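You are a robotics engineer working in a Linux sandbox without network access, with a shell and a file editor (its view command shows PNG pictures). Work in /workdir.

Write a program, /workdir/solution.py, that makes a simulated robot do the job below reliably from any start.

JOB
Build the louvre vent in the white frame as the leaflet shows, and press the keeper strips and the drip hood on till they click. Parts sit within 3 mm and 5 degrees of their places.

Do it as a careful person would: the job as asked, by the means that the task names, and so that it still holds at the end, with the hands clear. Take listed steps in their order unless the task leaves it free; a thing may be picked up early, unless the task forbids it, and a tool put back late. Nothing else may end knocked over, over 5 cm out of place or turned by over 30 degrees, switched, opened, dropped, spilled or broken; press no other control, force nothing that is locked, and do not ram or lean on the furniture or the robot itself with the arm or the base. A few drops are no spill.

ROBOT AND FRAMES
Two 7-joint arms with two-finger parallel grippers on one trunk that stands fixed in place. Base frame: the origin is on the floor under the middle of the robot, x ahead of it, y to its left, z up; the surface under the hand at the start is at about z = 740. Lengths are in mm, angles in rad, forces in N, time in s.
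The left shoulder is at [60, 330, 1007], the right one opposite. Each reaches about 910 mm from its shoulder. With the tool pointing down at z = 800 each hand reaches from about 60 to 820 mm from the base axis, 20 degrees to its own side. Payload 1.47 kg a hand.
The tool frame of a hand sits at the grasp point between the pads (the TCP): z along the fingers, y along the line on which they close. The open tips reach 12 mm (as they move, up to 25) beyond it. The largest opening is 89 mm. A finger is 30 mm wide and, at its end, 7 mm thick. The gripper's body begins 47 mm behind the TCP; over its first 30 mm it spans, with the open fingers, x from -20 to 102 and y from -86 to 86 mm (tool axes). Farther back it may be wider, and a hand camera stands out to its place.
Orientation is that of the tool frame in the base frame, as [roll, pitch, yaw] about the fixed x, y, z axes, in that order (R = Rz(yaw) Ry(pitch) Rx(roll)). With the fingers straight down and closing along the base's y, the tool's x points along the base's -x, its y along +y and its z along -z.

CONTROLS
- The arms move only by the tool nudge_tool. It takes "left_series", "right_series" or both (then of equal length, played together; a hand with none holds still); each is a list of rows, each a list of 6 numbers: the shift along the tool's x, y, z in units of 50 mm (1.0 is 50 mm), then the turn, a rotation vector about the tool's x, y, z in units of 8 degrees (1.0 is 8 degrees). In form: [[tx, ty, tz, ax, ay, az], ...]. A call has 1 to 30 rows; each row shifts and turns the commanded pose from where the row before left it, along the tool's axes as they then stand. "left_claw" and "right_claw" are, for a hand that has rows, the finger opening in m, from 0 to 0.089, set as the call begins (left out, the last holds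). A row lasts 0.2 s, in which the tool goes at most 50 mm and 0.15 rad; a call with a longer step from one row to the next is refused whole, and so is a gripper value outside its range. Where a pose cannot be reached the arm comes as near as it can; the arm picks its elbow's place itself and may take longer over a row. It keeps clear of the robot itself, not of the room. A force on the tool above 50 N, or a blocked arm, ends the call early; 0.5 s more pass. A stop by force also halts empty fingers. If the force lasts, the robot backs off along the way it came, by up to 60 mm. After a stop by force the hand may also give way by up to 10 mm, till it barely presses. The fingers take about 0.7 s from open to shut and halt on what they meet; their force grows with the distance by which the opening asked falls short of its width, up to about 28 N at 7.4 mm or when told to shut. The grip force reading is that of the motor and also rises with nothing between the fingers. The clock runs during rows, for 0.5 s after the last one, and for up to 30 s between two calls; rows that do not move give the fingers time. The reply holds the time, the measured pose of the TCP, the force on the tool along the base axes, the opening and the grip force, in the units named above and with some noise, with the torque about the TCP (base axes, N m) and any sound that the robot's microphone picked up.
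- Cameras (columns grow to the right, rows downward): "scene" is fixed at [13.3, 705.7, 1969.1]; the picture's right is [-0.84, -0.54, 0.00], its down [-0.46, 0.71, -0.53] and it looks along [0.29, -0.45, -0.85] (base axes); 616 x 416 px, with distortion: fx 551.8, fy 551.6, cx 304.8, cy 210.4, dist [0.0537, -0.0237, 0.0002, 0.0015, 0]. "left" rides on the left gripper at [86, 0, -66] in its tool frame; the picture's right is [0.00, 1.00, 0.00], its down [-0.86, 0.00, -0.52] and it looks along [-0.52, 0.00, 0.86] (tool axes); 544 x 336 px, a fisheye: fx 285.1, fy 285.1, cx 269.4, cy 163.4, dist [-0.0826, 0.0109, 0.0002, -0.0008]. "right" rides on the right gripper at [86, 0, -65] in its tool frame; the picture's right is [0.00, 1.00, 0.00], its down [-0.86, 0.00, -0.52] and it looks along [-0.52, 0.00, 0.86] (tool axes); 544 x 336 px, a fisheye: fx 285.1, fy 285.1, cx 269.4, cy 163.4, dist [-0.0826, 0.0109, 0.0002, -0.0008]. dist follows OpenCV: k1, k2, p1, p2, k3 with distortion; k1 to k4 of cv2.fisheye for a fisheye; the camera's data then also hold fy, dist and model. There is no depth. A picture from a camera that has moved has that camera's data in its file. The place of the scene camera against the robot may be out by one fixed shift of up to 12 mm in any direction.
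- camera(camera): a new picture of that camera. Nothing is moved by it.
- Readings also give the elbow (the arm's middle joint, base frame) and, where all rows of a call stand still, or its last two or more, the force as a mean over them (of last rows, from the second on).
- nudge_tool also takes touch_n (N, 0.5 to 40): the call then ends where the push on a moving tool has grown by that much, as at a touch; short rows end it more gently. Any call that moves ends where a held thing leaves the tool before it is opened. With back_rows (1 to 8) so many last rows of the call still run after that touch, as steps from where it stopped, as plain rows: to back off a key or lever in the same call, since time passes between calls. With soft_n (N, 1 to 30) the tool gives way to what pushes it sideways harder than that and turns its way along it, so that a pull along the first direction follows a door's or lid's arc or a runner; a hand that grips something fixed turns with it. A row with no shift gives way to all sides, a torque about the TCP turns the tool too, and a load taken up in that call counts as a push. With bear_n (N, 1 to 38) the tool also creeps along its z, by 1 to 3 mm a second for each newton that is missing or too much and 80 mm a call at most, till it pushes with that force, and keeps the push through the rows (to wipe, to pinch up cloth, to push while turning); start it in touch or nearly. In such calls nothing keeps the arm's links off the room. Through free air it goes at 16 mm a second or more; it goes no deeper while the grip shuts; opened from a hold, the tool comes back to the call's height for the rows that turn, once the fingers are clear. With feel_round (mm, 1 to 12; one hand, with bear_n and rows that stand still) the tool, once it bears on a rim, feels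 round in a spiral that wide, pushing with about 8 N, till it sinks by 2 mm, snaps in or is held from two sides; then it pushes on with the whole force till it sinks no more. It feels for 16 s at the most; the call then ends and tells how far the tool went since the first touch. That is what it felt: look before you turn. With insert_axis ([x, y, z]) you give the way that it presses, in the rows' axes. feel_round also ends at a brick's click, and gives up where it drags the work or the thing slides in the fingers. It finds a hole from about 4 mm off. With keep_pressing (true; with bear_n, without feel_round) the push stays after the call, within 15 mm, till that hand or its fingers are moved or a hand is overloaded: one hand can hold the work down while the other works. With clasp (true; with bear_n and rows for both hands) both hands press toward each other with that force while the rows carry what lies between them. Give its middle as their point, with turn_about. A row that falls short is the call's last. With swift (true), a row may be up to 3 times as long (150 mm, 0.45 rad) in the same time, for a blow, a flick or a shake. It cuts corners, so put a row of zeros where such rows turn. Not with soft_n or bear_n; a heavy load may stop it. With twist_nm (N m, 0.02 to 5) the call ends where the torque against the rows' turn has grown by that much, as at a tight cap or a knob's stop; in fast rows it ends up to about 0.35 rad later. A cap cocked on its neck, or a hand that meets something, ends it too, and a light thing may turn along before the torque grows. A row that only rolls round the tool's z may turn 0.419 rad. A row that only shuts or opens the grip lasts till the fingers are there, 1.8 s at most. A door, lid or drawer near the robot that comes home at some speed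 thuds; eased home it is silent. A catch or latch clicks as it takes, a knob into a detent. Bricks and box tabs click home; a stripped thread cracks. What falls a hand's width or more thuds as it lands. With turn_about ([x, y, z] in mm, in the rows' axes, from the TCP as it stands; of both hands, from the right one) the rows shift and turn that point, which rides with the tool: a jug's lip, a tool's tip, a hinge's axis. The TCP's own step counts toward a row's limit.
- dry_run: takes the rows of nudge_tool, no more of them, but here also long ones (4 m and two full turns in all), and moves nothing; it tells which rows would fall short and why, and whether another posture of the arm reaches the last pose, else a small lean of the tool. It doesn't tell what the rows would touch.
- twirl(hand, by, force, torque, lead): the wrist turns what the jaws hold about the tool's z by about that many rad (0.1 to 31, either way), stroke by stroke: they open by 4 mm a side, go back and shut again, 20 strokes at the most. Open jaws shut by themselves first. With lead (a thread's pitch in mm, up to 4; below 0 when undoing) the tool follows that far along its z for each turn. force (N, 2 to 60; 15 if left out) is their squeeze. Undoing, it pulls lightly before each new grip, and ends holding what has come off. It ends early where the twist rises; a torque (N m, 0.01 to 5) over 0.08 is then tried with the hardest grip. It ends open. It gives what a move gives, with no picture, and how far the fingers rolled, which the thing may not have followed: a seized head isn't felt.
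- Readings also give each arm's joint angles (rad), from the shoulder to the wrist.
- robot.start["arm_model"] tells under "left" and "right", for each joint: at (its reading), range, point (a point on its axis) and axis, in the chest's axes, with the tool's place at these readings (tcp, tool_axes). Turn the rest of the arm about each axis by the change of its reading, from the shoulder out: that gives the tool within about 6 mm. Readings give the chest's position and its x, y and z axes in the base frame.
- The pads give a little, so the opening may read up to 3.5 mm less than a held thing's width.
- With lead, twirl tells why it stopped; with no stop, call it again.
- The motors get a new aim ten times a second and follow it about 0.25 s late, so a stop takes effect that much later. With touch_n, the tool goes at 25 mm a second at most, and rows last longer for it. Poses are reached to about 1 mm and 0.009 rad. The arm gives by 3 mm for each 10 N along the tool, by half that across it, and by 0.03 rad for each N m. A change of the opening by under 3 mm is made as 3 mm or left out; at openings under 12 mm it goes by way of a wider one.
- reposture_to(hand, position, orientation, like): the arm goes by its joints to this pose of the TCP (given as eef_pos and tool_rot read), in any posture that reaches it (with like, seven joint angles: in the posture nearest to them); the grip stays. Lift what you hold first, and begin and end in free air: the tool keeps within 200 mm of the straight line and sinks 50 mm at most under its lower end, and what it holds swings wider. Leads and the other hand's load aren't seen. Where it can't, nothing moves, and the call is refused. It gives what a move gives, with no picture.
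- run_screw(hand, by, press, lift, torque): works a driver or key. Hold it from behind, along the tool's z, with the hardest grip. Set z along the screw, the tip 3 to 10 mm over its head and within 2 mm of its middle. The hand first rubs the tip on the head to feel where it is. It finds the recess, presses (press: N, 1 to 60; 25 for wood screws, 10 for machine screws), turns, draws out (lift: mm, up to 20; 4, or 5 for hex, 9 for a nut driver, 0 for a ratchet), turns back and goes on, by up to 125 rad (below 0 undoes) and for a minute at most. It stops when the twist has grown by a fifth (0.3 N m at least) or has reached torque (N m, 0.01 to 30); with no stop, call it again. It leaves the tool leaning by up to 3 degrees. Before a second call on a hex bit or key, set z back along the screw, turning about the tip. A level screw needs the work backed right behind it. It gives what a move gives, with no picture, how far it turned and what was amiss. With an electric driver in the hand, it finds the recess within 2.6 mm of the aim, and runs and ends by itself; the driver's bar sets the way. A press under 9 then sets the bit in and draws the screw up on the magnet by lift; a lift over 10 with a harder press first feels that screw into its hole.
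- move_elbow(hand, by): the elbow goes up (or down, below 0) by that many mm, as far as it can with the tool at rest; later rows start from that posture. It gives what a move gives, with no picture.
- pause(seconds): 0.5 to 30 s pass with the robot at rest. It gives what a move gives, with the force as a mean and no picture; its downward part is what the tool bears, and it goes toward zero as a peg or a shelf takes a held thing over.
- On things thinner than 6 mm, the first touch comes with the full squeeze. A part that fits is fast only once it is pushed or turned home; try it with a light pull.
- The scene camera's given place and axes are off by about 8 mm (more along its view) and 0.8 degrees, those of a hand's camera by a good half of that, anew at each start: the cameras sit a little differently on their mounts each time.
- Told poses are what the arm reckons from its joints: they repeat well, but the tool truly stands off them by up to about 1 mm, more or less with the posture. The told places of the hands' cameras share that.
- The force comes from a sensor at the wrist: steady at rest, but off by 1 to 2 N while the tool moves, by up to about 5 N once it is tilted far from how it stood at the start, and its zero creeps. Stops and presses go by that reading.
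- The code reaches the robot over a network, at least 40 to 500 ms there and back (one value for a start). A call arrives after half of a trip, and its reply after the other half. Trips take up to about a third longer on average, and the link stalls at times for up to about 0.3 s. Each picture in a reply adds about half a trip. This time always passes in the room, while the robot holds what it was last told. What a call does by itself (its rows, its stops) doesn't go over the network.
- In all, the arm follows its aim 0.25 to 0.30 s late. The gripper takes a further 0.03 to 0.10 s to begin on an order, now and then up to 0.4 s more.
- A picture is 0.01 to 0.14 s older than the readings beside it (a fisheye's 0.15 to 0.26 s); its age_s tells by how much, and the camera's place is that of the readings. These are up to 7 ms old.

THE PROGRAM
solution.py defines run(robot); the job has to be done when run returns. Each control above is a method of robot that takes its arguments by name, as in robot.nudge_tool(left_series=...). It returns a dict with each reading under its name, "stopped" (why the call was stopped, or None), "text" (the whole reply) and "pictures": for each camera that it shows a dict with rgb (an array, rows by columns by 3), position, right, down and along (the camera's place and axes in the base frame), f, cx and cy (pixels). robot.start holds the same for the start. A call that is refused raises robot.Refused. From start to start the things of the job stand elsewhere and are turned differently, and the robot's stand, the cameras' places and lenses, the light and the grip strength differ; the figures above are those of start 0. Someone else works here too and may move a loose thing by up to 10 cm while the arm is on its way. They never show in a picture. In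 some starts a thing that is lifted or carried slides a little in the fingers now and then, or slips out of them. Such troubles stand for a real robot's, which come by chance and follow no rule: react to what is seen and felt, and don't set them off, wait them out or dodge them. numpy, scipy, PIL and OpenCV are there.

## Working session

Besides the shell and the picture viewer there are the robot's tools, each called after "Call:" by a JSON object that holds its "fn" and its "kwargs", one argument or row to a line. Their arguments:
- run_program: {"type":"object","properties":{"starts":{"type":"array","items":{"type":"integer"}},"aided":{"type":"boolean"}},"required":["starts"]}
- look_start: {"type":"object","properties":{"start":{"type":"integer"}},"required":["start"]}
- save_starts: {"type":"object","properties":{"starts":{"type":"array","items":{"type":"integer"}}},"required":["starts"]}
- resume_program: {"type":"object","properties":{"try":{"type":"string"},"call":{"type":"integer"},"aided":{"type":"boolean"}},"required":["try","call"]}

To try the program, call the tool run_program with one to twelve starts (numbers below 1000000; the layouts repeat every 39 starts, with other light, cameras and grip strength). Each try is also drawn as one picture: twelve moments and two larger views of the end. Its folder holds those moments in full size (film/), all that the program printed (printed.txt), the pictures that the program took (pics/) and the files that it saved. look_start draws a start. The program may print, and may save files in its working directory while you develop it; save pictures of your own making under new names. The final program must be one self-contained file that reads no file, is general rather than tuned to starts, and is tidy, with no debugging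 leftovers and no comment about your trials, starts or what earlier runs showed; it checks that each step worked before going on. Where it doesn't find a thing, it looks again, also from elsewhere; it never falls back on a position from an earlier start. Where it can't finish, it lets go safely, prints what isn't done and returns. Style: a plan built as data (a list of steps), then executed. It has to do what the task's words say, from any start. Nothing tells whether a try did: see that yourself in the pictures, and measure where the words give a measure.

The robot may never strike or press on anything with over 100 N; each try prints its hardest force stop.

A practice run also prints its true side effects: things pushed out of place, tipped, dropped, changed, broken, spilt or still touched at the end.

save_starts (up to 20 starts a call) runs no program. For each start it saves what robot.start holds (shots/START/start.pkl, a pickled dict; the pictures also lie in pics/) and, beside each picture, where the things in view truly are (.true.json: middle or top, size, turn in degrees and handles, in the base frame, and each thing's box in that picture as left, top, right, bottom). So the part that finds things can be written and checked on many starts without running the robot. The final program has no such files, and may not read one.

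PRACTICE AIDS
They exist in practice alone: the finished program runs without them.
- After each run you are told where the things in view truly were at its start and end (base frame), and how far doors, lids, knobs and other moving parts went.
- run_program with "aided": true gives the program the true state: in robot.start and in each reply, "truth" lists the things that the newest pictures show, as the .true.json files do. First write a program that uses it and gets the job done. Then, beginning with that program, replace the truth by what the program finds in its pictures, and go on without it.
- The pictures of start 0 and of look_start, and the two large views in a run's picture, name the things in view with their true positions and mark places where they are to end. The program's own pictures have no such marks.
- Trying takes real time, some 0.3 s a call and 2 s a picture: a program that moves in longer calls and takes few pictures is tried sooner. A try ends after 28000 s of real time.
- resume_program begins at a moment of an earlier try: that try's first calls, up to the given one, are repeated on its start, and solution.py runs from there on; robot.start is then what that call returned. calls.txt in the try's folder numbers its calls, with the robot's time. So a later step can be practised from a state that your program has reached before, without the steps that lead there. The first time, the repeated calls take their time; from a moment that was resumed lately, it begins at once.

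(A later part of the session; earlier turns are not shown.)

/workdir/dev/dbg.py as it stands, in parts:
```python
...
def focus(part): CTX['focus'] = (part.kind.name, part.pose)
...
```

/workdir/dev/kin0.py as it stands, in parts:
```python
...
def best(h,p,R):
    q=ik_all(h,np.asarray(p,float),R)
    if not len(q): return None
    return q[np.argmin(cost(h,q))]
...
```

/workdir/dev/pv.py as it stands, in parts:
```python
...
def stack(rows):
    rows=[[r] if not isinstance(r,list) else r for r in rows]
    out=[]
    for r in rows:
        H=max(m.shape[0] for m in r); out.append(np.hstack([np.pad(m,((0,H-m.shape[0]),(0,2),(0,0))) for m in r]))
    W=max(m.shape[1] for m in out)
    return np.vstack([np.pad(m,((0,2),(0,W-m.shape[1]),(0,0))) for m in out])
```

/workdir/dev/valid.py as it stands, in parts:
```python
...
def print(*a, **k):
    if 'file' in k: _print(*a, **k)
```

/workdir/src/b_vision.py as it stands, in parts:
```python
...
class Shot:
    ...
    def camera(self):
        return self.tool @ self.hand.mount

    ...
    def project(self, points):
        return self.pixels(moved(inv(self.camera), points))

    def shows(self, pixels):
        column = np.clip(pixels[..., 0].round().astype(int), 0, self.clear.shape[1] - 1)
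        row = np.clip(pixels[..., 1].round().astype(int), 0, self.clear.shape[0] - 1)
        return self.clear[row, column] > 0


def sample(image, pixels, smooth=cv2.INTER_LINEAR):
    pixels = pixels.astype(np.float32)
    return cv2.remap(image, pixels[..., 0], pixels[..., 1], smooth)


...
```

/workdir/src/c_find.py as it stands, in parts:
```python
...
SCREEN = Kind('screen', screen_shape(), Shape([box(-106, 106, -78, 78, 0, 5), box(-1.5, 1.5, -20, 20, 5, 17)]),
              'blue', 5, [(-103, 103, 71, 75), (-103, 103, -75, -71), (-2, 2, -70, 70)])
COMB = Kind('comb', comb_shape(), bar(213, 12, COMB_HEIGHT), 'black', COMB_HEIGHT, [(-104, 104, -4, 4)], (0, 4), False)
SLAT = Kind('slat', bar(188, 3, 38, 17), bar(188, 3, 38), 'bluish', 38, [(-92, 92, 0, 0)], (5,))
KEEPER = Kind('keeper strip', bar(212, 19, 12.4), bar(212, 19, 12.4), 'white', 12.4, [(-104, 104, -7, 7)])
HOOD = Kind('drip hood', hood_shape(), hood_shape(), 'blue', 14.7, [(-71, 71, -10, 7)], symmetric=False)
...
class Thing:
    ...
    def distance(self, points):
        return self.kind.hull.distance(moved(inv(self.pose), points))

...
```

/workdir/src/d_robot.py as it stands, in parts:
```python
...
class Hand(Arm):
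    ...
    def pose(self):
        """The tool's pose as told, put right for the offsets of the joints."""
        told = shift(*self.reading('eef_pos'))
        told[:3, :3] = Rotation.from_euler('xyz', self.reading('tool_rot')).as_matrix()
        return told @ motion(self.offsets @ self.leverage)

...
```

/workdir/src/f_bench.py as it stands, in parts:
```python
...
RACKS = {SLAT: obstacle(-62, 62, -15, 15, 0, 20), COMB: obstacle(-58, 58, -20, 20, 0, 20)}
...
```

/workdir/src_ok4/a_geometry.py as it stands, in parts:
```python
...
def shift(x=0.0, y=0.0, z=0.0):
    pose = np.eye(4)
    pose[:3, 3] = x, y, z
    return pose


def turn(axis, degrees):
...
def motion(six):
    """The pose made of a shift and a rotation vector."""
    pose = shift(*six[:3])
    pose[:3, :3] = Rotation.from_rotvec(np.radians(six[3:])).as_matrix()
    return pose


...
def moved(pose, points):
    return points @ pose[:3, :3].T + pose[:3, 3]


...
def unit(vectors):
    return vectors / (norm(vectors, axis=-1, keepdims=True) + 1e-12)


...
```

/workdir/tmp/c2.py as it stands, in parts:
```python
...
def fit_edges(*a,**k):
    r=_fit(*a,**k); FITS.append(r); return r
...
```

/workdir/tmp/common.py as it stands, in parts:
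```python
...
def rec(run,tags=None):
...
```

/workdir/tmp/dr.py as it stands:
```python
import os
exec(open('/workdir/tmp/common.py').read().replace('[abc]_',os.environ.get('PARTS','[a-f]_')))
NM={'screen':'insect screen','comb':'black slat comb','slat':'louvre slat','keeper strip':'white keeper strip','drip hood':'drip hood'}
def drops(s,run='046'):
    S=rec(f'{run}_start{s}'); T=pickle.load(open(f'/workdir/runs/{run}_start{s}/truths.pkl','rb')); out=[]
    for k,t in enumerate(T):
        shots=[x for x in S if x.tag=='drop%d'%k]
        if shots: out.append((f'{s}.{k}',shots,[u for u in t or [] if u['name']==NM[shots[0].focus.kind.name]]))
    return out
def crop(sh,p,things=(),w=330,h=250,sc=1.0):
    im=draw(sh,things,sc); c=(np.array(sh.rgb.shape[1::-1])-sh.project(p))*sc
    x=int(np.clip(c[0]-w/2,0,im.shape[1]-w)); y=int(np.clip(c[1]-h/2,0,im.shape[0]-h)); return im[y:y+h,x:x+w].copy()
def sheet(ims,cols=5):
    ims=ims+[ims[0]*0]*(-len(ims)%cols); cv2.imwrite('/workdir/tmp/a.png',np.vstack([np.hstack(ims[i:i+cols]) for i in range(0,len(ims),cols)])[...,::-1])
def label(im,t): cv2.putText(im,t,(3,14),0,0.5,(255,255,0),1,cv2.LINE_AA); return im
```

View /workdir/tmp/a.png

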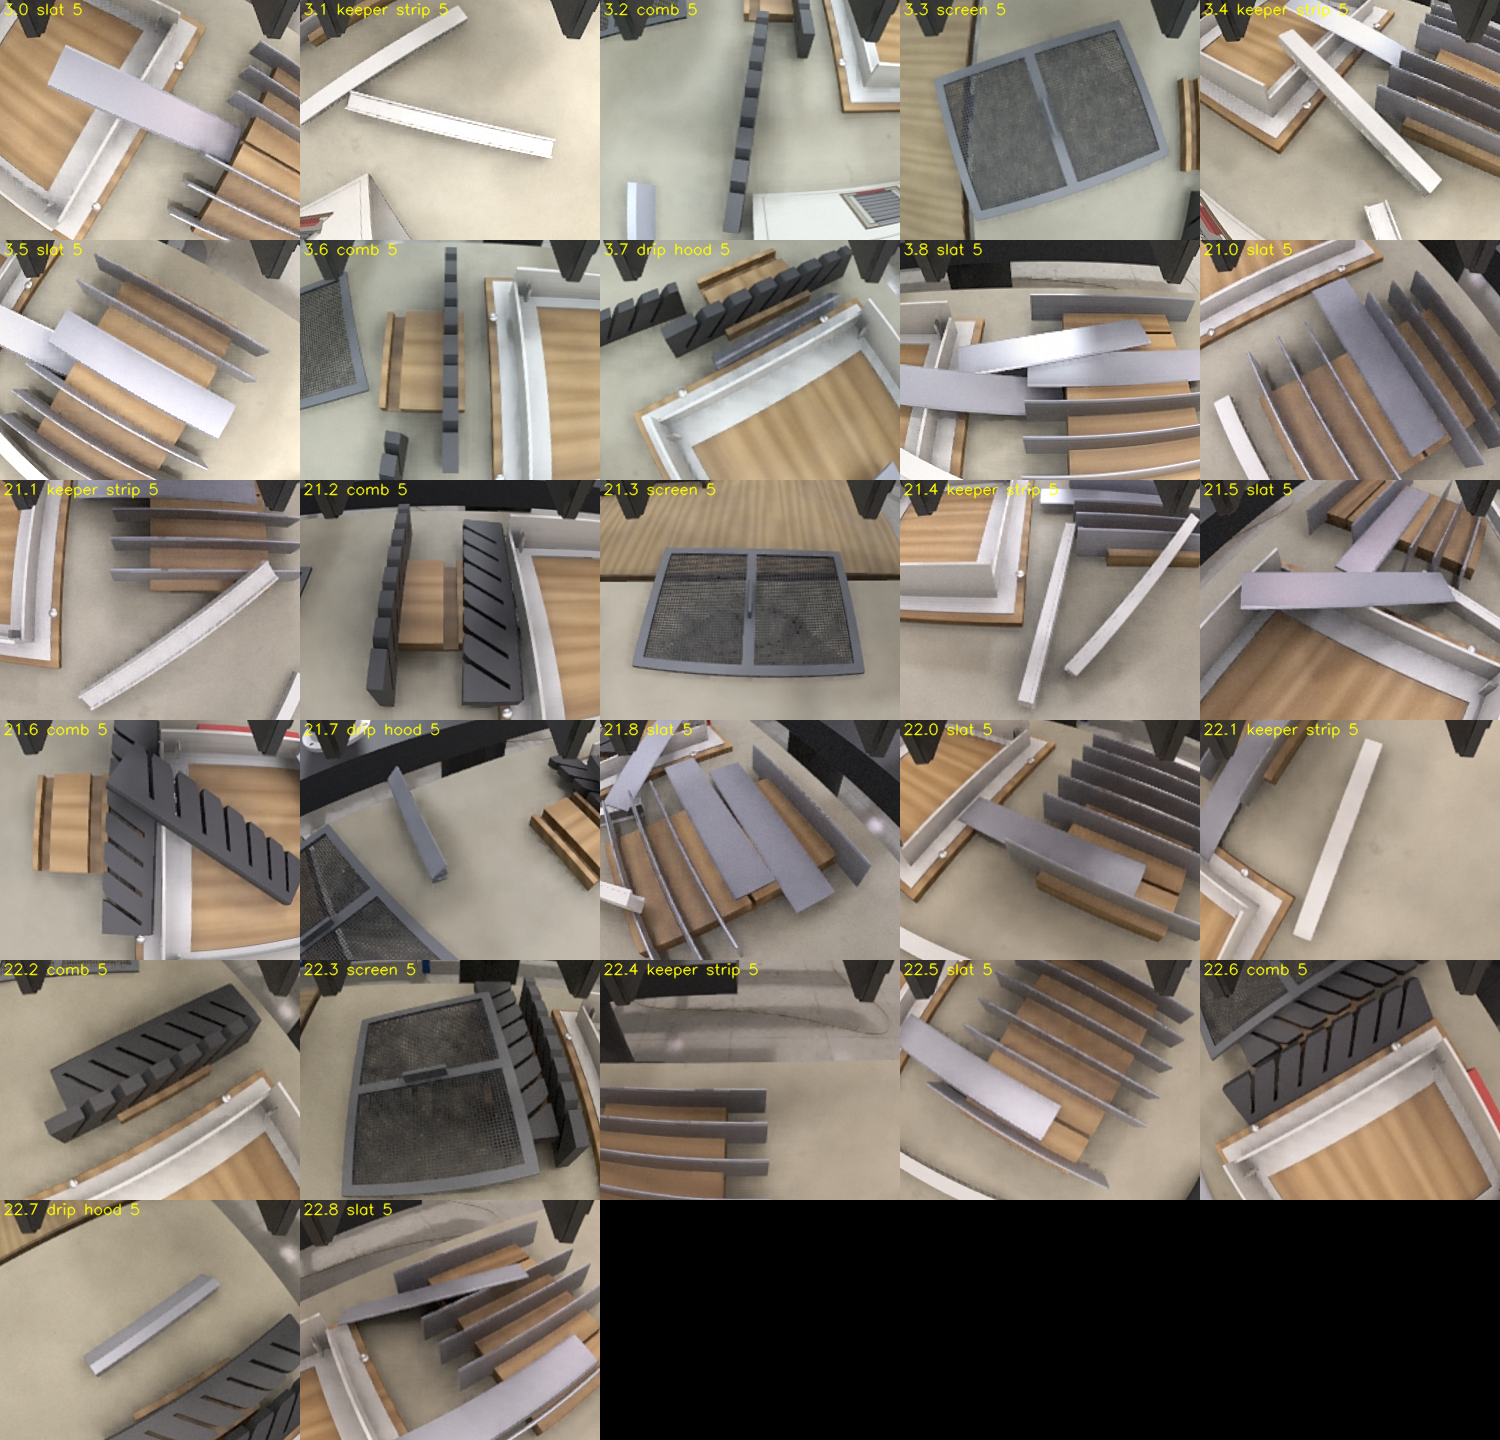

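```bash
cd /workdir; export OMP_NUM_THREADS=1 OPENBLAS_NUM_THREADS=1; cat > src/c_find2.py <<'E'


# ---------------------------------------------------------------- parts that have fallen and may lie any way

def straight_edges(shot, focal=285):
    """The rays, in the base axes, to both ends of each long straight edge in a picture."""
    rays = np.stack(np.meshgrid(np.arange(-400, 400), np.arange(-240, 240), [focal]), -1)[:, :, 0]
    grey = sample(shot.rgb.mean(-1), shot.pixels(rays)).astype(np.uint8)
    ends = cv2.createLineSegmentDetector().detect(grey)[0].reshape(-1, 2, 2)
    ends = ends[norm(ends[:, 0] - ends[:, 1], axis=1) > 40]
    return (np.insert(ends, 2, 0, axis=2) + rays[0, 0]) @ shot.camera[:3, :3].T


def line_evidence(shots, ends):
    """From 0 to 1: how clearly the pictures show an edge along each of the lines, which are given by their ends."""
    points, total, seen = np.linspace(ends[:, 0], ends[:, 1], 10, axis=1), 0, 10
    for shot in shots:
        pixels = shot.project(points)
        normals = unit(np.gradient(pixels, axis=1))[..., ::-1] * [-1, 1]
        before, after = sample(shot.rgb, pixels - normals), sample(shot.rgb, pixels + normals)
        contrast = np.minimum(10 * norm(after - before, axis=2) / (norm(after + before, axis=2) + 60), 1)
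        total, seen = total + (contrast * shot.shows(pixels)).sum(1), seen + shot.shows(pixels).sum(1)
    return total / seen


def strange_lines(shots, length, table, others):
    """Yields the ends of the clearest edges on the table, of up to this length, that belong to no known thing."""
    lines, rays = [], {shot: straight_edges(shot) for shot in shots}
    for a, b in itertools.permutations(shots, 2):
        planes, eye = unit(np.cross(rays[b][:, 0], rays[b][:, 1])), a.camera[:3, 3]
        ends = eye + rays[a][:, :, None] * (planes @ (b.camera[:3, 3] - eye) / (rays[a] @ planes.T))[..., None]
        lines.append(ends.swapaxes(1, 2).reshape(-1, 2, 3))
    lines = np.vstack(lines)
    spans = lines[:, 1] - lines[:, 0]
    lines = lines[(abs(lines[..., 2] - table - 45) < 48).all(1) & (abs(unit(spans)[:, 2]) < 0.55)
                  & (norm(spans, axis=1) > 50) & (norm(spans, axis=1) < length + 8)]
    for thing in others:
        lines = lines[(thing.distance(np.linspace(lines[:, 0], lines[:, 1], 5)) > 1.5).sum(0) > 2]
    lines = lines[:30000]
    scores = line_evidence(shots, lines) * norm(lines[:, 1] - lines[:, 0], axis=1) ** 0.3 if len(lines) else []
    lines = lines[np.argsort(scores)[::-1]]
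    while len(lines):
        yield lines[0]
        lines = lines[norm(np.cross(lines - lines[0, 0], unit(lines[0, 1] - lines[0, 0])), axis=2).max(1) > 4]


def poses_along(kind, shots, line):
    """Yields scores and poses at which one long edge of the kind lies on the line and the others show best."""
    x, y, z = line[1] - line[0]
    axes = shift(*line.mean(0)) @ turn('z', math.degrees(math.atan2(y, x))) @ turn('y', -math.degrees(math.asin(z / norm((x, y, z)))))
    rolls = np.linspace(-30, 30, 121) if kind is SCREEN else np.arange(0, 360, 3.0)
    edges = np.array([[(s * norm((x, y, z)) / 2, *corner) for s in (-1, 1)] for corner in SECTIONS[kind]])
    for corner, flip in itertools.product(SECTIONS[kind], (0, 180) if kind is HOOD else (0,)):
        poses = [axes @ turn('x', roll) @ turn('z', flip) @ inv(shift(0, *corner)) for roll in rolls]
        scores = line_evidence(shots, np.vstack([moved(pose, edges) for pose in poses])).reshape(len(rolls), -1)
        yield scores.mean(1).max(), poses[scores.mean(1).argmax()]


def fit_freely(shots, shape, pose, blockers, widths):
    fit = fit_edges(shots, shape, lambda values, shot: inv(shot.camera) @ pose @ motion(values),
                    (10, 10, 10, 15, 5, 5), widths, blockers)
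    return pose @ motion(fit.values), fit


def search_fallen(kind, shots, table, others):
    """The likeliest part of a kind, lying any way, in a list that is empty if there is none."""
    lines = itertools.islice(strange_lines(shots, 2 * kind.hull.high[0], table, others), 20)
    seeds = sorted([seed for line in lines for seed in poses_along(kind, shots, line)], key=lambda seed: -seed[0])
    DBG.update(seeds=seeds)
    return seeds


SECTIONS = {SCREEN: [(-78, 5), (78, 5), (-68, 5), (68, 5)], COMB: [(-6, 0), (6, 0), (-6, 46.9), (6, 46.9)], SLAT: [(1.5, 0), (1.5, 38)],
            KEEPER: [(-9.5, 0), (9.5, 0), (-9.5, 12.4), (9.5, 12.4)], HOOD: [(-12.5, 0), (-12.5, 14.7), (-2.5, 14.7), (12.3, 2.6)]}
DBG = {}
E
cat >> tmp/dr.py <<'E'
def centre(t): return moved(t.pose,(t.kind.hull.low+t.kind.hull.high)/2)
def perr(t,tr):
    c=centre(t); u=min(tr,key=lambda u:norm(c-u['centre'])) if tr else None
    if u is None: return np.full(4,999.)
    d=(c-u['centre'])@t.pose[:3,:3]; tilt=math.degrees(math.acos(np.clip(t.pose[2,2],-1,1)))
    return np.r_[d,min(abs(tilt-u['tilt']),abs(180-tilt-u['tilt']) if t.kind is SLAT else 999)]
def context(shots):
    sh=shots[0]; first=[t for t in FIRST(sh) if t.pose[2,3]>742]
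    return sh.fixed+sh.loose,[Thing(RACKS[p.kind],p.pose@shift(z=740-p.pose[2,3])) for p in first]
E
cat > tmp/q.py <<'E'
exec(open('tmp/dr.py').read())
for s in map(int,sys.argv[1:]):
    first=[x for x in rec(f'046_start{s}',['look_over'])][0].loose; FIRST=lambda sh:first
    for name,shots,tr in drops(s):
        k=shots[0].focus.kind; others,racks=context(shots); t=time.time()
        tr=[u for u in tr if all(norm(centre(o)-u['centre'])>5 for o in others)]
        seeds=search_fallen(k,shots,740,others+racks)
        E=np.array([perr(Thing(k,p),tr) for _,p in seeds]); ok=np.flatnonzero((norm(E[:,1:3],axis=1)<6)&(abs(E[:,0])<90))
        print(name,k.name[:6],'%.1fs'%(time.time()-t),len(tr),'tilt',[u['tilt'] for u in tr],'rank',ok[:5],'of',len(seeds),E[ok[0]].round() if len(ok) else '',flush=True)
E
(python3 tmp/q.py 3 21 22 > tmp/o1 2>&1 & python3 tmp/q.py 4 9 26 > tmp/o2 2>&1; wait); cat tmp/o1 tmp/o2
```

```text
3.0 slat 0.7s 1 tilt [87] rank [4 5] of 40 [-1.  0. -0.  8.]
3.1 keeper 1.0s 1 tilt [180] rank [0 1 2 3 4] of 80 [42.  0. -1.  3.]
3.2 comb 1.1s 1 tilt [0] rank [] of 80 
3.3 screen 1.0s 1 tilt [0] rank [0 1 2] of 80 [51. -0.  0.  1.]
3.4 keeper 1.2s 2 tilt [13, 180] rank [ 0  1  2  3 12] of 80 [ 15.  -0.   0. 154.]
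3.5 slat 0.7s 2 tilt [90, 87] rank [16 17] of 40 [17. -1. -0.  3.]
3.6 comb 1.2s 2 tilt [0, 0] rank [ 8  9 16 17 34] of 80 [ 31.   1.   1. 180.]
3.7 drip h 1.7s 1 tilt [90] rank [11 17 29 36 75] of 160 [ 1. -2.  2. 39.]
3.8 slat 0.7s 3 tilt [94, 90, 87] rank [30 31 34 35] of 40 [ 2. -2.  0.  4.]
21.0 slat 0.7s 1 tilt [90] rank [26 27] of 40 [-0. -1.  2.  3.]
21.1 keeper 1.1s 1 tilt [161] rank [0 1 2 3 8] of 80 [  1.  -1.   0. 144.]
21.2 comb 1.1s 1 tilt [86] rank [] of 80 
21.3 screen 1.0s 1 tilt [0] rank [0 1 2 3 6] of 80 [50. -0. -0.  0.]
21.4 keeper 1.1s 2 tilt [101, 90] rank [0 1 2 3 4] of 80 [-0. -1. -0. 23.]
21.5 slat 0.6s 2 tilt [91, 90] rank [4 5] of 40 [-24.  -1.   2.   3.]
21.6 comb 1.0s 2 tilt [86, 96] rank [0 1] of 80 [-27.   2.  -0.   3.]
21.7 drip h 1.5s 1 tilt [90] rank [124 141 142 157] of 160 [4. 1. 0. 0.]
21.8 slat 0.6s 3 tilt [91, 90, 90] rank [0 1 4 5 8] of 40 [-33.  -4.   2.   3.]
22.0 slat 0.7s 1 tilt [90] rank [10 11 26 27 28] of 40 [ 5. -1.  1.  6.]
22.1 keeper 1.0s 1 tilt [0] rank [0 1 2 3] of 80 [  0.  -1.   1. 180.]
22.2 comb 1.0s 1 tilt [90] rank [26 27 38 39 44] of 80 [-0.  1. -1.  6.]
22.3 screen 1.1s 1 tilt [12] rank [ 0  1  2  8 11] of 80 [11.  0. -0.  0.]
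22.4 keeper 1.1s 2 tilt [0, 0] rank [34 35] of 80 [ -4.  -3.  -5. 141.]
22.5 slat 0.7s 2 tilt [4, 90] rank [ 8  9 12 13 26] of 40 [36. -1.  1.  6.]
22.6 comb 1.0s 2 tilt [57, 90] rank [0 1 4 5 6] of 80 [24. -5.  1. 21.]
22.7 drip h 1.6s 1 tilt [0] rank [ 16  26  60 124 130] of 160 [-0.  0.  1.  3.]
22.8 slat 0.6s 3 tilt [116, 4, 90] rank [0 1 2 3 6] of 40 [ 0. -2.  1.  3.]
4.0 slat 0.7s 1 tilt [24] rank [14 15] of 40 [-5. -2. -0.  3.]
4.1 comb 1.1s 1 tilt [90] rank [26 27] of 80 [52. -3. -1.  6.]
4.2 screen 1.0s 1 tilt [0] rank [0 1] of 80 [-51.   0.  -0.   1.]
4.3 keeper 0.9s 1 tilt [0] rank [0 1 2 3 4] of 80 [  0.  -2.   0. 168.]
4.4 comb 1.1s 2 tilt [46, 90] rank [26 27 32 33] of 80 [14.  5. -2. 14.]
4.5 drip h 1.7s 1 tilt [90] rank [] of 160 
9.0 slat 0.8s 1 tilt [3] rank [32 33] of 40 [-14.  -1.  -0.   1.]
9.1 comb 1.2s 1 tilt [90] rank [2 3 4 5 6] of 80 [-3. -2. -2.  3.]
9.2 screen 1.0s 1 tilt [14] rank [0] of 80 [-2.  1.  0.  0.]
9.3 keeper 1.0s 1 tilt [180] rank [0 1 4 5 8] of 80 [ 44.  -1.  -1. 171.]
9.4 slat 0.6s 2 tilt [90, 88] rank [ 2  3  6  7 12] of 40 [21. -0.  1.  3.]
9.5 drip h 1.5s 1 tilt [139] rank [] of 160 
9.6 slat 0.7s 3 tilt [98, 90, 88] rank [18 19] of 40 [-11.  -1.  -1.   1.]
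26.0 slat 0.8s 1 tilt [89] rank [4 5 6 7] of 40 [11. -2.  1.  1.]
26.1 keeper 1.2s 1 tilt [170] rank [ 0  1 22 23] of 80 [ 4.  0. -1.  0.]
26.2 comb 1.0s 1 tilt [90] rank [0 1 2 3 4] of 80 [ 0. -0. -0.  3.]
26.3 screen 1.0s 1 tilt [0] rank [0 1] of 80 [50. -1. -0.  1.]
26.4 keeper 1.1s 2 tilt [170, 180] rank [ 6  7  8  9 16] of 80 [ 1. -2. -0. 12.]
26.5 slat 0.7s 2 tilt [89, 128] rank [10 11 18 19 34] of 40 [ 1. -0.  1.  1.]
26.6 comb 1.0s 2 tilt [90, 90] rank [ 0  1  4  5 12] of 80 [20. -2. -3.  0.]
26.7 drip h 1.6s 1 tilt [0] rank [131 155] of 160 [2. 1. 2. 6.]
```

```bash
cd /workdir; ls; wc -l src/*.py; cat mk.sh; cat src/a_geometry.py src/b_vision.py
```

```text
__pycache__
dev
lg.sh
mk.sh
pics
runs
shots
solution.py
src
src_ok1
src_ok2
src_ok3
src_ok4
start0
tmp
  213 src/a_geometry.py
  218 src/b_vision.py
  148 src/c_find.py
   75 src/c_find2.py
  221 src/d_robot.py
  110 src/e_plan.py
  180 src/f_bench.py
  386 src/g_job.py
 1551 total
#!/bin/bash
cd /workdir; cat src/*.py > solution.py; for f in "$@"; do cat dev/$f.py >> solution.py; done; python3 -m py_compile solution.py && wc -l solution.py
"""Builds the louvre vent: screen, two combs, seven slats, two keeper strips, drip hood.

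Lengths are in mm, forces in N and angles in degrees, except for the joints (rad).
A pose is a 4 x 4 matrix. A thing's own axes have x along its length and z up from its foot.
"""
import contextlib
import copy
import functools
import itertools
import math
import re
from dataclasses import dataclass, replace

import cv2
import numpy as np
from numpy.linalg import inv, norm
from scipy.spatial.distance import cdist
from scipy.spatial.transform import Rotation

TABLE_HEIGHT = 740.0


# ---------------------------------------------------------------- poses

def shift(x=0.0, y=0.0, z=0.0):
    pose = np.eye(4)
    pose[:3, 3] = x, y, z
    return pose


def turn(axis, degrees):
    i, j = {'x': (1, 2), 'y': (2, 0), 'z': (0, 1)}[axis]
    pose = np.eye(4)
    pose[i, i] = pose[j, j] = math.cos(math.radians(degrees))
    pose[j, i] = math.sin(math.radians(degrees))
    pose[i, j] = -pose[j, i]
    return pose


def turn_about(axis, degrees, point):
    return shift(*point) @ turn(axis, degrees) @ inv(shift(*point))


def motion(six):
    """The pose made of a shift and a rotation vector."""
    pose = shift(*six[:3])
    pose[:3, :3] = Rotation.from_rotvec(np.radians(six[3:])).as_matrix()
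    return pose


def difference(start, end):
    """The shift and the rotation vector that lead from start to end, in the axes of start."""
    step = inv(start) @ end
    return np.r_[step[:3, 3], np.degrees(Rotation.from_matrix(step[:3, :3]).as_rotvec())]


def between(start, end, stride, degrees):
    """Poses from start to end, both included, so many mm and degrees apart at the most."""
    way = difference(start, end)
    count = max(1, math.ceil(norm(way[:3]) / stride), math.ceil(norm(way[3:]) / degrees))
    return [start @ motion(way * k / count) for k in range(count + 1)]


def moved(pose, points):
    return points @ pose[:3, :3].T + pose[:3, 3]


def heading(pose):
    return math.degrees(math.atan2(pose[1, 0], pose[0, 0]))


def unit(vectors):
    return vectors / (norm(vectors, axis=-1, keepdims=True) + 1e-12)


DOWN = turn('y', 180)


# ---------------------------------------------------------------- shapes

def prism(outline, axis, low, high):
    """Corners of a convex outline, given in the two other axes, drawn out along an axis."""
    return np.array([np.insert(np.array(outline, float), axis, end, axis=1) for end in (low, high)])


def box(x0, x1, y0, y1, z0, z1):
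    return prism([(x0, y0), (x1, y0), (x1, y1), (x0, y1)], 2, z0, z1)


def cut(outline, normal, point):
    """What is left of a convex outline behind the line through the point."""
    kept = []
    for a, b in zip(outline, np.roll(outline, -1, 0)):
        over_a, over_b = (a - point) @ normal, (b - point) @ normal
        if over_a <= 0:
            kept.append(a)
        if over_a * over_b < 0:
            kept.append(a + (b - a) * over_a / (over_a - over_b))
    return np.array(kept)


class Shape:
    """A union of convex prisms, with points along its edges."""

    def __init__(self, prisms, spacing=5.0, edges_above=-math.inf):
        self.prisms = prisms
        faces = max(len(corners[0]) for corners in prisms) + 2
        planes, points, tangents = [], [], []
        for near, far in prisms:
            axis = unit(far[0] - near[0])
            normals = unit(np.vstack([np.cross(np.roll(near, -1, 0) - near, axis), axis, axis]))
            anchors = np.vstack([near, near[0], far[0]])
            normals *= np.sign(((anchors - (near + far).mean(0) / 2) * normals).sum(1))[:, None]
            planes.append(np.resize(np.c_[normals, (normals * anchors).sum(1)], (faces, 4)))
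            starts = np.vstack([near, far, near])
            ends = np.vstack([np.roll(near, -1, 0), np.roll(far, -1, 0), far])
            for start, end in zip(starts, ends):
                length = norm(end - start)
                count = max(1, int(length / spacing)) if length > 2.5 else 0
                for k in range(count):
                    points.append(start + (end - start) * (k + 0.5) / count)
                    tangents.append((end - start) / length)
        self.normals, self.offsets = np.array(planes)[..., :3], np.array(planes)[..., 3]
        points, tangents = np.array(points), np.array(tangents)
        across = unit(np.cross(tangents, [0.3, 0.5, 0.81]))
        angles = np.linspace(0.01, 6.12, 36)[:, None, None]
        circle = points + 0.1 * (across * np.cos(angles) + np.cross(tangents, across) * np.sin(angles))
        filled = (self.distance(circle) <= 0).mean(0)
        real = (filled < 0.97) & (abs(filled - 0.5) > 0.04) & (points[:, 2] > edges_above)
        first = np.unique(points[real].round(1), axis=0, return_index=True)[1]
        self.points, self.tangents = points[real][first], tangents[real][first]
        self.spacing = spacing
        self.low, self.high = points.min(0), points.max(0)

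    def _heights(self, points):
        flat = points @ self.normals.reshape(-1, 3).T
        return flat.reshape(points.shape[:-1] + self.offsets.shape) - self.offsets

    def distance(self, points):
        """A lower bound of each point's distance from the shape; below zero inside it."""
        return self._heights(points).max(-1).min(-1)

    def hides(self, points, eye):
        """Which of the points the shape hides from the eye."""
        start, end = self._heights(points) + 0.03, self._heights(eye) + 0.03
        crossing = start / np.where(start == end, 1e-9, start - end)
        enters = np.where(start > end, crossing, 0).max(-1)
        leaves = np.where(start <= end, crossing * np.where(start == end, -1, 1), 1).min(-1)
        return (np.maximum(enters, 0) < np.minimum(leaves, 1)).any(-1)


SLOT_LEAN, SLOT_PITCH, FIRST_SLOT, SLOT_COUNT = 35.0, 27.0, -91.7, 7
FLOOR, COMB_HEIGHT, COMB_SEAT, END_WALL, SIDE_WALL = 13.0, 46.9, 88.5, 59.0, 39.0


def frame_shape():
    parts = [box(-135, 135, -122.8, 122.8, 0, 9.5), box(-130.8, -110, -59.7, 59.7, FLOOR, 34.7)]
    for s in (1, -1):
        parts += [box(s * 95.2, s * 127, -114.9, 114.9, 9.5, FLOOR),
                  box(-95.2, 95.2, s * 69.1, s * 114.9, 9.5, FLOOR),
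                  box(s * 107.1, s * 110.1, -98, 98, FLOOR, END_WALL),
                  box(-107.1, 107.1, s * 95.1, s * 98, FLOOR, SIDE_WALL)]
    return Shape(parts, 7)


def screen_shape():
    parts = [box(-5, 5, -68, 68, 0, 5), box(-1.5, 1.5, -20, 20, 5, 17), box(-96, 96, -68, 68, 0, 3)]
    for s in (1, -1):
        parts += [box(s * 96, s * 106, -78, 78, 0, 5), box(-96, 96, s * 68, s * 78, 0, 5)]
    return Shape(parts)


def comb_shape():
    lean = math.radians(SLOT_LEAN - 1)
    across, up = np.array([math.cos(lean), math.sin(lean)]), np.array([-math.sin(lean), math.cos(lean)])
    parts = [box(-106.5, 106.5, -6, 6, 0, 10.5)]
    for k in range(SLOT_COUNT + 1):
        tooth = np.array([(-106.5, 10.5), (106.5, 10.5), (106.5, COMB_HEIGHT), (-106.5, COMB_HEIGHT)])
        for slot, side, depth, flare in ((k - 1, -1, 5, 0.5), (k, 1, 6, 0.35)):
            if 0 <= slot < SLOT_COUNT:
                lip = np.array([FIRST_SLOT + slot * SLOT_PITCH, COMB_HEIGHT]) - side * 1.95 * across
                tooth = cut(tooth, side * across, lip)
                tooth = cut(tooth, side * across * math.cos(flare) + up * math.sin(flare), lip - depth * up)
        parts.append(prism(tooth, 1, -6, 6))
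    return Shape(parts)


def hood_shape():
    return Shape([box(-74, 74, -12.5, -2.5, 11, 14.7), box(-74, 74, -12.5, -9.5, 0, 11),
                  box(-74, 74, -5.6, -2.5, 0, 11),
                  prism([(-2.5, 14.7), (12.3, 2.6), (10.9, 1), (-3.9, 13.2)], 0, -74, 74)], 4)


def tip_reach(gap):
    """How far the finger tips stand out beyond the TCP at this opening."""
    return math.sqrt(55 ** 2 - (gap / 2 - 9.035) ** 2) - 30.04


def open_fingers_shape():
    return Shape([box(-14.4, 15, s * 44.4, s * outer, back, front)
                  for s in (1, -1) for outer, back, front in ((52.5, -6, 10.3), (53.45, -27, -6))], 2)


def hand_prisms(gap):
    """The hand in its tool frame: fingers and links first, then body, plug and camera."""
    tip, half, wide = tip_reach(gap), gap / 2, 50 + 0.4 * gap
    parts = []
    for s in (1, -1):
        link = [(s * half, tip - 43), (s * (half + 21), tip - 43), (s * wide, -42), (s * wide, -52), (s * half, -52)]
        parts += [box(-15, 15, s * half, s * (half + 6.5), tip - 7, tip),
                  box(-15, 15, s * half, s * (half + 12), tip - 43, tip - 7), prism(link, 0, -20, 20)]
    return parts + [box(-22, 35, -55, 55, -150, -47), box(-52, -22, -35, 35, -125, -80),
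                    box(35, 102, -25, 25, -110, -50)]


# ---------------------------------------------------------------- pictures

CAMERA_TILT = 31.06
CAMERA_MOUNT = shift(86.5, 0, -66.4) @ turn('y', -CAMERA_TILT) @ turn('z', 90)


class Shot:
    """A picture of a hand's camera. Its pose follows the hand's mount as that is refined."""

    def __init__(self, hand, picture):
        self.hand, self.tool, self.leverage = hand, hand.pose, hand.leverage
        self.rgb = picture['rgb'].astype(np.float32)
        self.focal = np.array([picture['f'], picture['fy']])
        self.centre = np.array([picture['cx'], picture['cy']])
        self.lens = np.r_[picture['dist'][3::-1], 1]
        rows, columns = np.indices(self.rgb.shape[:2])
        covered = (np.hypot(columns - self.centre[0], rows - self.centre[1]) > 266).astype(np.uint8)
        for corners in hand_prisms(hand.gap)[:7]:
            outline = self.pixels(moved(inv(hand.mount), corners.reshape(-1, 3)))
            cv2.fillConvexPoly(covered, cv2.convexHull(outline.astype(np.int32)), 1)
        covered[[0, -1]] = covered[:, [0, -1]] = 1
        margin = 7 if hand.calibrated else 35
        covered[4:-4, 4:-4] = cv2.dilate(covered[4:-4, 4:-4], np.ones((margin, margin), np.uint8))
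        self.clear = 1 - cv2.dilate(covered, np.ones((3, 3), np.uint8))

    @property
    def camera(self):
        return self.tool @ self.hand.mount

    def pixels(self, points):
        """Where points that are given in the camera's axes appear."""
        radius = np.hypot(points[..., 0], points[..., 1]) + 1e-9
        angle = np.minimum(np.arctan2(radius, points[..., 2]), 1.5)
        scale = angle * np.polyval(self.lens, angle * angle) / radius
        return self.centre + self.focal * points[..., :2] * scale[..., None]

    def project(self, points):
        return self.pixels(moved(inv(self.camera), points))

    def shows(self, pixels):
        column = np.clip(pixels[..., 0].round().astype(int), 0, self.clear.shape[1] - 1)
        row = np.clip(pixels[..., 1].round().astype(int), 0, self.clear.shape[0] - 1)
        return self.clear[row, column] > 0


def sample(image, pixels, smooth=cv2.INTER_LINEAR):
    pixels = pixels.astype(np.float32)
    return cv2.remap(image, pixels[..., 0], pixels[..., 1], smooth)


def table_colour(shot, height):
    """The commonest colour over the middle of the table."""
    grid = np.stack(np.meshgrid(np.arange(380, 900, 14.0), np.arange(-300, 700, 14.0), [height]), -1)[:, :, 0]
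    pixels = shot.project(grid)
    colours = sample(shot.rgb, pixels)[shot.shows(pixels)] + 4
    if len(colours) < 20:
        return np.median(shot.rgb.reshape(-1, 3), 0)
    colours = colours[::1 + len(colours) // 600]
    tone = np.c_[np.log(colours).mean(1) / 0.1, np.log(colours[:, 0] / colours[:, 2]) / 0.04]
    alike = norm(tone[:, None] - tone, axis=2) < 1
    return np.median(colours[alike[alike.sum(1).argmax()]], 0)


# ---------------------------------------------------------------- fitting a shape to edges

def visible_edges(shot, shape, view, blockers):
    """Indices, pixels and image normals of the edge points in sight; view is the shape's pose in the camera."""
    pixels = shot.pixels(moved(view, shape.points))
    along = shot.pixels(moved(view, shape.points + shape.tangents)) - pixels
    index = np.flatnonzero(shot.shows(pixels) & (norm(along, axis=1) > 0.15))
    index = index[~shape.hides(shape.points[index], inv(view)[:3, 3])]
    for thing in blockers:
        to_thing = inv(thing.pose) @ shot.camera
        index = index[~thing.kind.hull.hides(moved(to_thing @ view, shape.points[index]), to_thing[:3, 3])]
    return index, pixels[index], unit(along[index, ::-1] * [-1, 1])


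def nearest_edges(shot, pixels, normals, width):
    """For each pixel: how far along its normal the likeliest edge lies, and that edge's contrast."""
    steps = np.arange(-int(2.5 * width) - 3, int(2.5 * width) + 3.1, 0.5)
    line = pixels[:, None] + normals[:, None] * steps[:, None]
    sideways = normals[:, None, ::-1] * [-1, 1]
    profile = sum(sample(shot.rgb, line + k * sideways, cv2.INTER_CUBIC) for k in (-1.5, -0.5, 0.5, 1.5)) / 4
    light = np.maximum(profile, 0) ** 2.2
    slope = norm(light[:, 4:] - light[:, :-4] + light[:, 3:-1] - light[:, 1:-3], axis=2)
    slope /= 11.4 * np.maximum(profile.mean((1, 2)), 20)[:, None] ** 1.2
    before, here, after, steps = slope[:, :-2], slope[:, 1:-1], slope[:, 2:], steps[3:-3]
    merit = (here >= before) * (here > after) * np.sqrt(here) * np.exp(-0.5 * (steps / width) ** 2)
    best = np.arange(len(pixels)), merit.argmax(1)
    bend = np.minimum(before[best] - 2 * here[best] + after[best], -1e-6)
    offsets = steps[best[1]] + 0.5 * np.clip(0.5 * (before[best] - after[best]) / bend, -1, 1)
    return offsets, here[best] * (merit[best] > 0) * (abs(offsets) < 2.5 * width)


def unambiguous(pixels, normals, offsets, reach):
    """Rules out matches that could as well belong to a neighbouring edge of the shape."""
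    across = normals @ pixels.T - (normals * pixels).sum(1)[:, None]
    tangents = normals[:, ::-1] * [-1, 1]
    beside = abs(tangents @ pixels.T - (tangents * pixels).sum(1)[:, None]) < reach[:, None]
    rivals = beside & (abs(normals @ normals.T) > 0.9) & (abs(across) > 0.25)
    return ~(rivals & ((abs(across - offsets[:, None]) < abs(offsets)[:, None]) | (abs(across) < 1.5))).any(1)


@dataclass
class Fit:
    values: np.ndarray
    doubt: np.ndarray
    support: float
    count: int


def fit_edges(shots, shape, view, spread, widths, blockers=()):
    """Finds the values for which view(values, shot), the shape's pose in the camera, fits the pictures' edges.

    spread tells how far from zero each value is expected, widths how far (px) each round searches.
    """
    spread = np.array(spread, float)
    values, probes = np.zeros(len(spread)), np.eye(len(spread)) * 0.01
    for width in widths:
        slopes, misses, weights, found, count = [np.zeros((0, len(spread)))], [[]], [[]], 0, 0
        for shot in shots:
            pose = view(values, shot)
            index, pixels, normals = visible_edges(shot, shape, pose, blockers)
            if len(index) == 0:
                continue
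            points = shape.points[index]
            offsets, contrast = nearest_edges(shot, pixels, normals, width)
            found += ((abs(offsets) < 1) * np.minimum(contrast / 6, 1)).sum()
            count += len(index)
            reach = 0.6 * shape.spacing * shot.focal[0] / norm(moved(pose, points), axis=1)
            used = (contrast > 2) & unambiguous(pixels, normals, offsets, reach)
            shifts = np.array([shot.pixels(moved(view(values + probe, shot), points)) - pixels for probe in probes])
            slopes.append((shifts * normals).sum(2).T[used] / 0.01)
            misses.append(offsets[used])
            weights.append(np.minimum(contrast[used] / 10, 1) ** 2)
        slopes, misses, weights = np.vstack(slopes), np.concatenate(misses), np.concatenate(weights)
        step = np.zeros(len(spread))
        for scale in np.array([3, 2, 1.5, 1, 1, 1]) * max(0.3, width / 3):
            weighted = slopes.T * weights / (1 + ((misses - slopes @ step) / scale) ** 2)
            stiffness = weighted @ slopes + np.diag(0.25 / spread ** 2)
            step = np.linalg.solve(stiffness, weighted @ misses - 0.25 * values / spread ** 2)
        values = values + step
    return Fit(values, 0.5 * np.sqrt(np.diag(inv(stiffness))), found / max(count, 1), count)


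def slide(values):
    return shift(*values[:3]) @ turn('z', values[3])


def fit_on_plane(shots, shape, pose, blockers, widths=(3, 1.5, 1, 0.7), spread=(20, 20, 0.01, 8)):
    """Refines the place and heading of a shape; gives the pose, at the height it had, and the fit."""
    fit = fit_edges(shots, shape, lambda values, shot: inv(shot.camera) @ pose @ slide(values),
                    spread, widths, blockers)
    return pose @ slide(fit.values * [1, 1, 0, 1]), fit


def slid_along(shots, shape, pose, blockers, reach=60):
    """The pose, shifted along the shape's length to where its edges show best."""
    offsets = np.arange(-reach, reach + 0.5)
    score = -0.002 * abs(offsets)
    for shot in shots:
        view = inv(shot.camera) @ pose
        index, _, normals = visible_edges(shot, shape, view, blockers)
        if len(index):
            pixels = shot.pixels(moved(view, shape.points[index] + np.outer(offsets, [1, 0, 0])[:, None]))
            before, after = sample(shot.rgb, pixels - normals), sample(shot.rgb, pixels + normals)
            contrast = np.minimum(norm(after - before, axis=2) / (norm(after + before, axis=2) + 60), 0.1)
            crosswise = abs(shape.tangents[index, 0]) < 0.9
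            score += np.where(shot.shows(pixels), contrast, contrast[reach]) @ np.where(crosswise, 30, 5)
    return pose @ shift(offsets[score.argmax()])


def mount_by_fingers(shots):
    """The pose of a camera in its tool frame, from the outline of the open fingers in the mean of its pictures."""
    mean, shape = copy.copy(shots[0]), open_fingers_shape()
    mean.rgb, mean.clear = np.mean([shot.rgb for shot in shots], 0), np.pad(np.ones_like(mean.clear)[1:-1, 1:-1], 1)
    starts = [CAMERA_MOUNT @ shift(*offset) for offset in itertools.product((0, -4, 4), (0, -4, 4), (0, -7, 7))]
    fits = [fit_edges([mean], shape, lambda values, _: inv(motion(values) @ start),
                      (5, 5, 5, 0.4, 0.4, 0.4), (8, 5, 3, 2, 1, 0.7)) for start in starts]
    best = np.argmax([fit.support for fit in fits])
    return motion(fits[best].values) @ starts[best]


def calibrate(hands, shots, shape, pose):
    """Refines the frame's pose together with the cameras' mounts and the joints' zeros; gives None if it fits badly.

    The fingers tell where each camera stands from its TCP, and the frame how it is turned about that.
    The edges of thin walls are easily taken for each other, so it first tries many places, with the joints as told.
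    """
    def own(values, hand):
        """A hand's share of the values: the turn of its camera and the offsets of its joints."""
        share = values[4:].reshape(len(hands), -1)[hands.index(hand)]
        return motion(np.r_[0, 0, 0, share[:3]]), np.pad(share[3:], (0, 10 - len(share)))

    def refined(start, pictures, joints, widths):
        def view(values, shot):
            twist, offsets = own(values, shot.hand)
            return inv(shot.tool @ motion(offsets @ shot.leverage) @ twist @ shot.hand.mount) @ start @ slide(values)

        fit = fit_edges(pictures, shape, view, [10, 10, 0.5, 2] + ([1] * 3 + [0.05] * joints) * len(hands), widths)
        return start @ slide(fit.values), fit

    for hand in hands:
        hand.mount = mount_by_fingers([shot for shot in shots if shot.hand is hand])
    for asides in (itertools.product((0, 8, -8, 16, -16), (0, 8, -8)), ((0, 0), (0, 4), (0, -4), (4, 0), (-4, 0))):
        trials = [refined(pose @ shift(*aside), shots[1::2], 0, (7, 5, 3, 2, 1)) for aside in asides]
        pose = max(trials, key=lambda trial: trial[1].support)[0]
    pose, fit = refined(pose, shots, 7, (6, 4, 3, 2, 1.5, 1, 0.7, 0.7))
    if fit.support < 0.76:
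        return None
    for hand in hands:
        twist, hand.offsets = own(fit.values, hand)
        hand.mount, hand.calibrated = twist @ hand.mount, True
    for shot in shots:
        shot.tool = shot.tool @ motion(shot.hand.offsets @ shot.leverage)
    return pose
```

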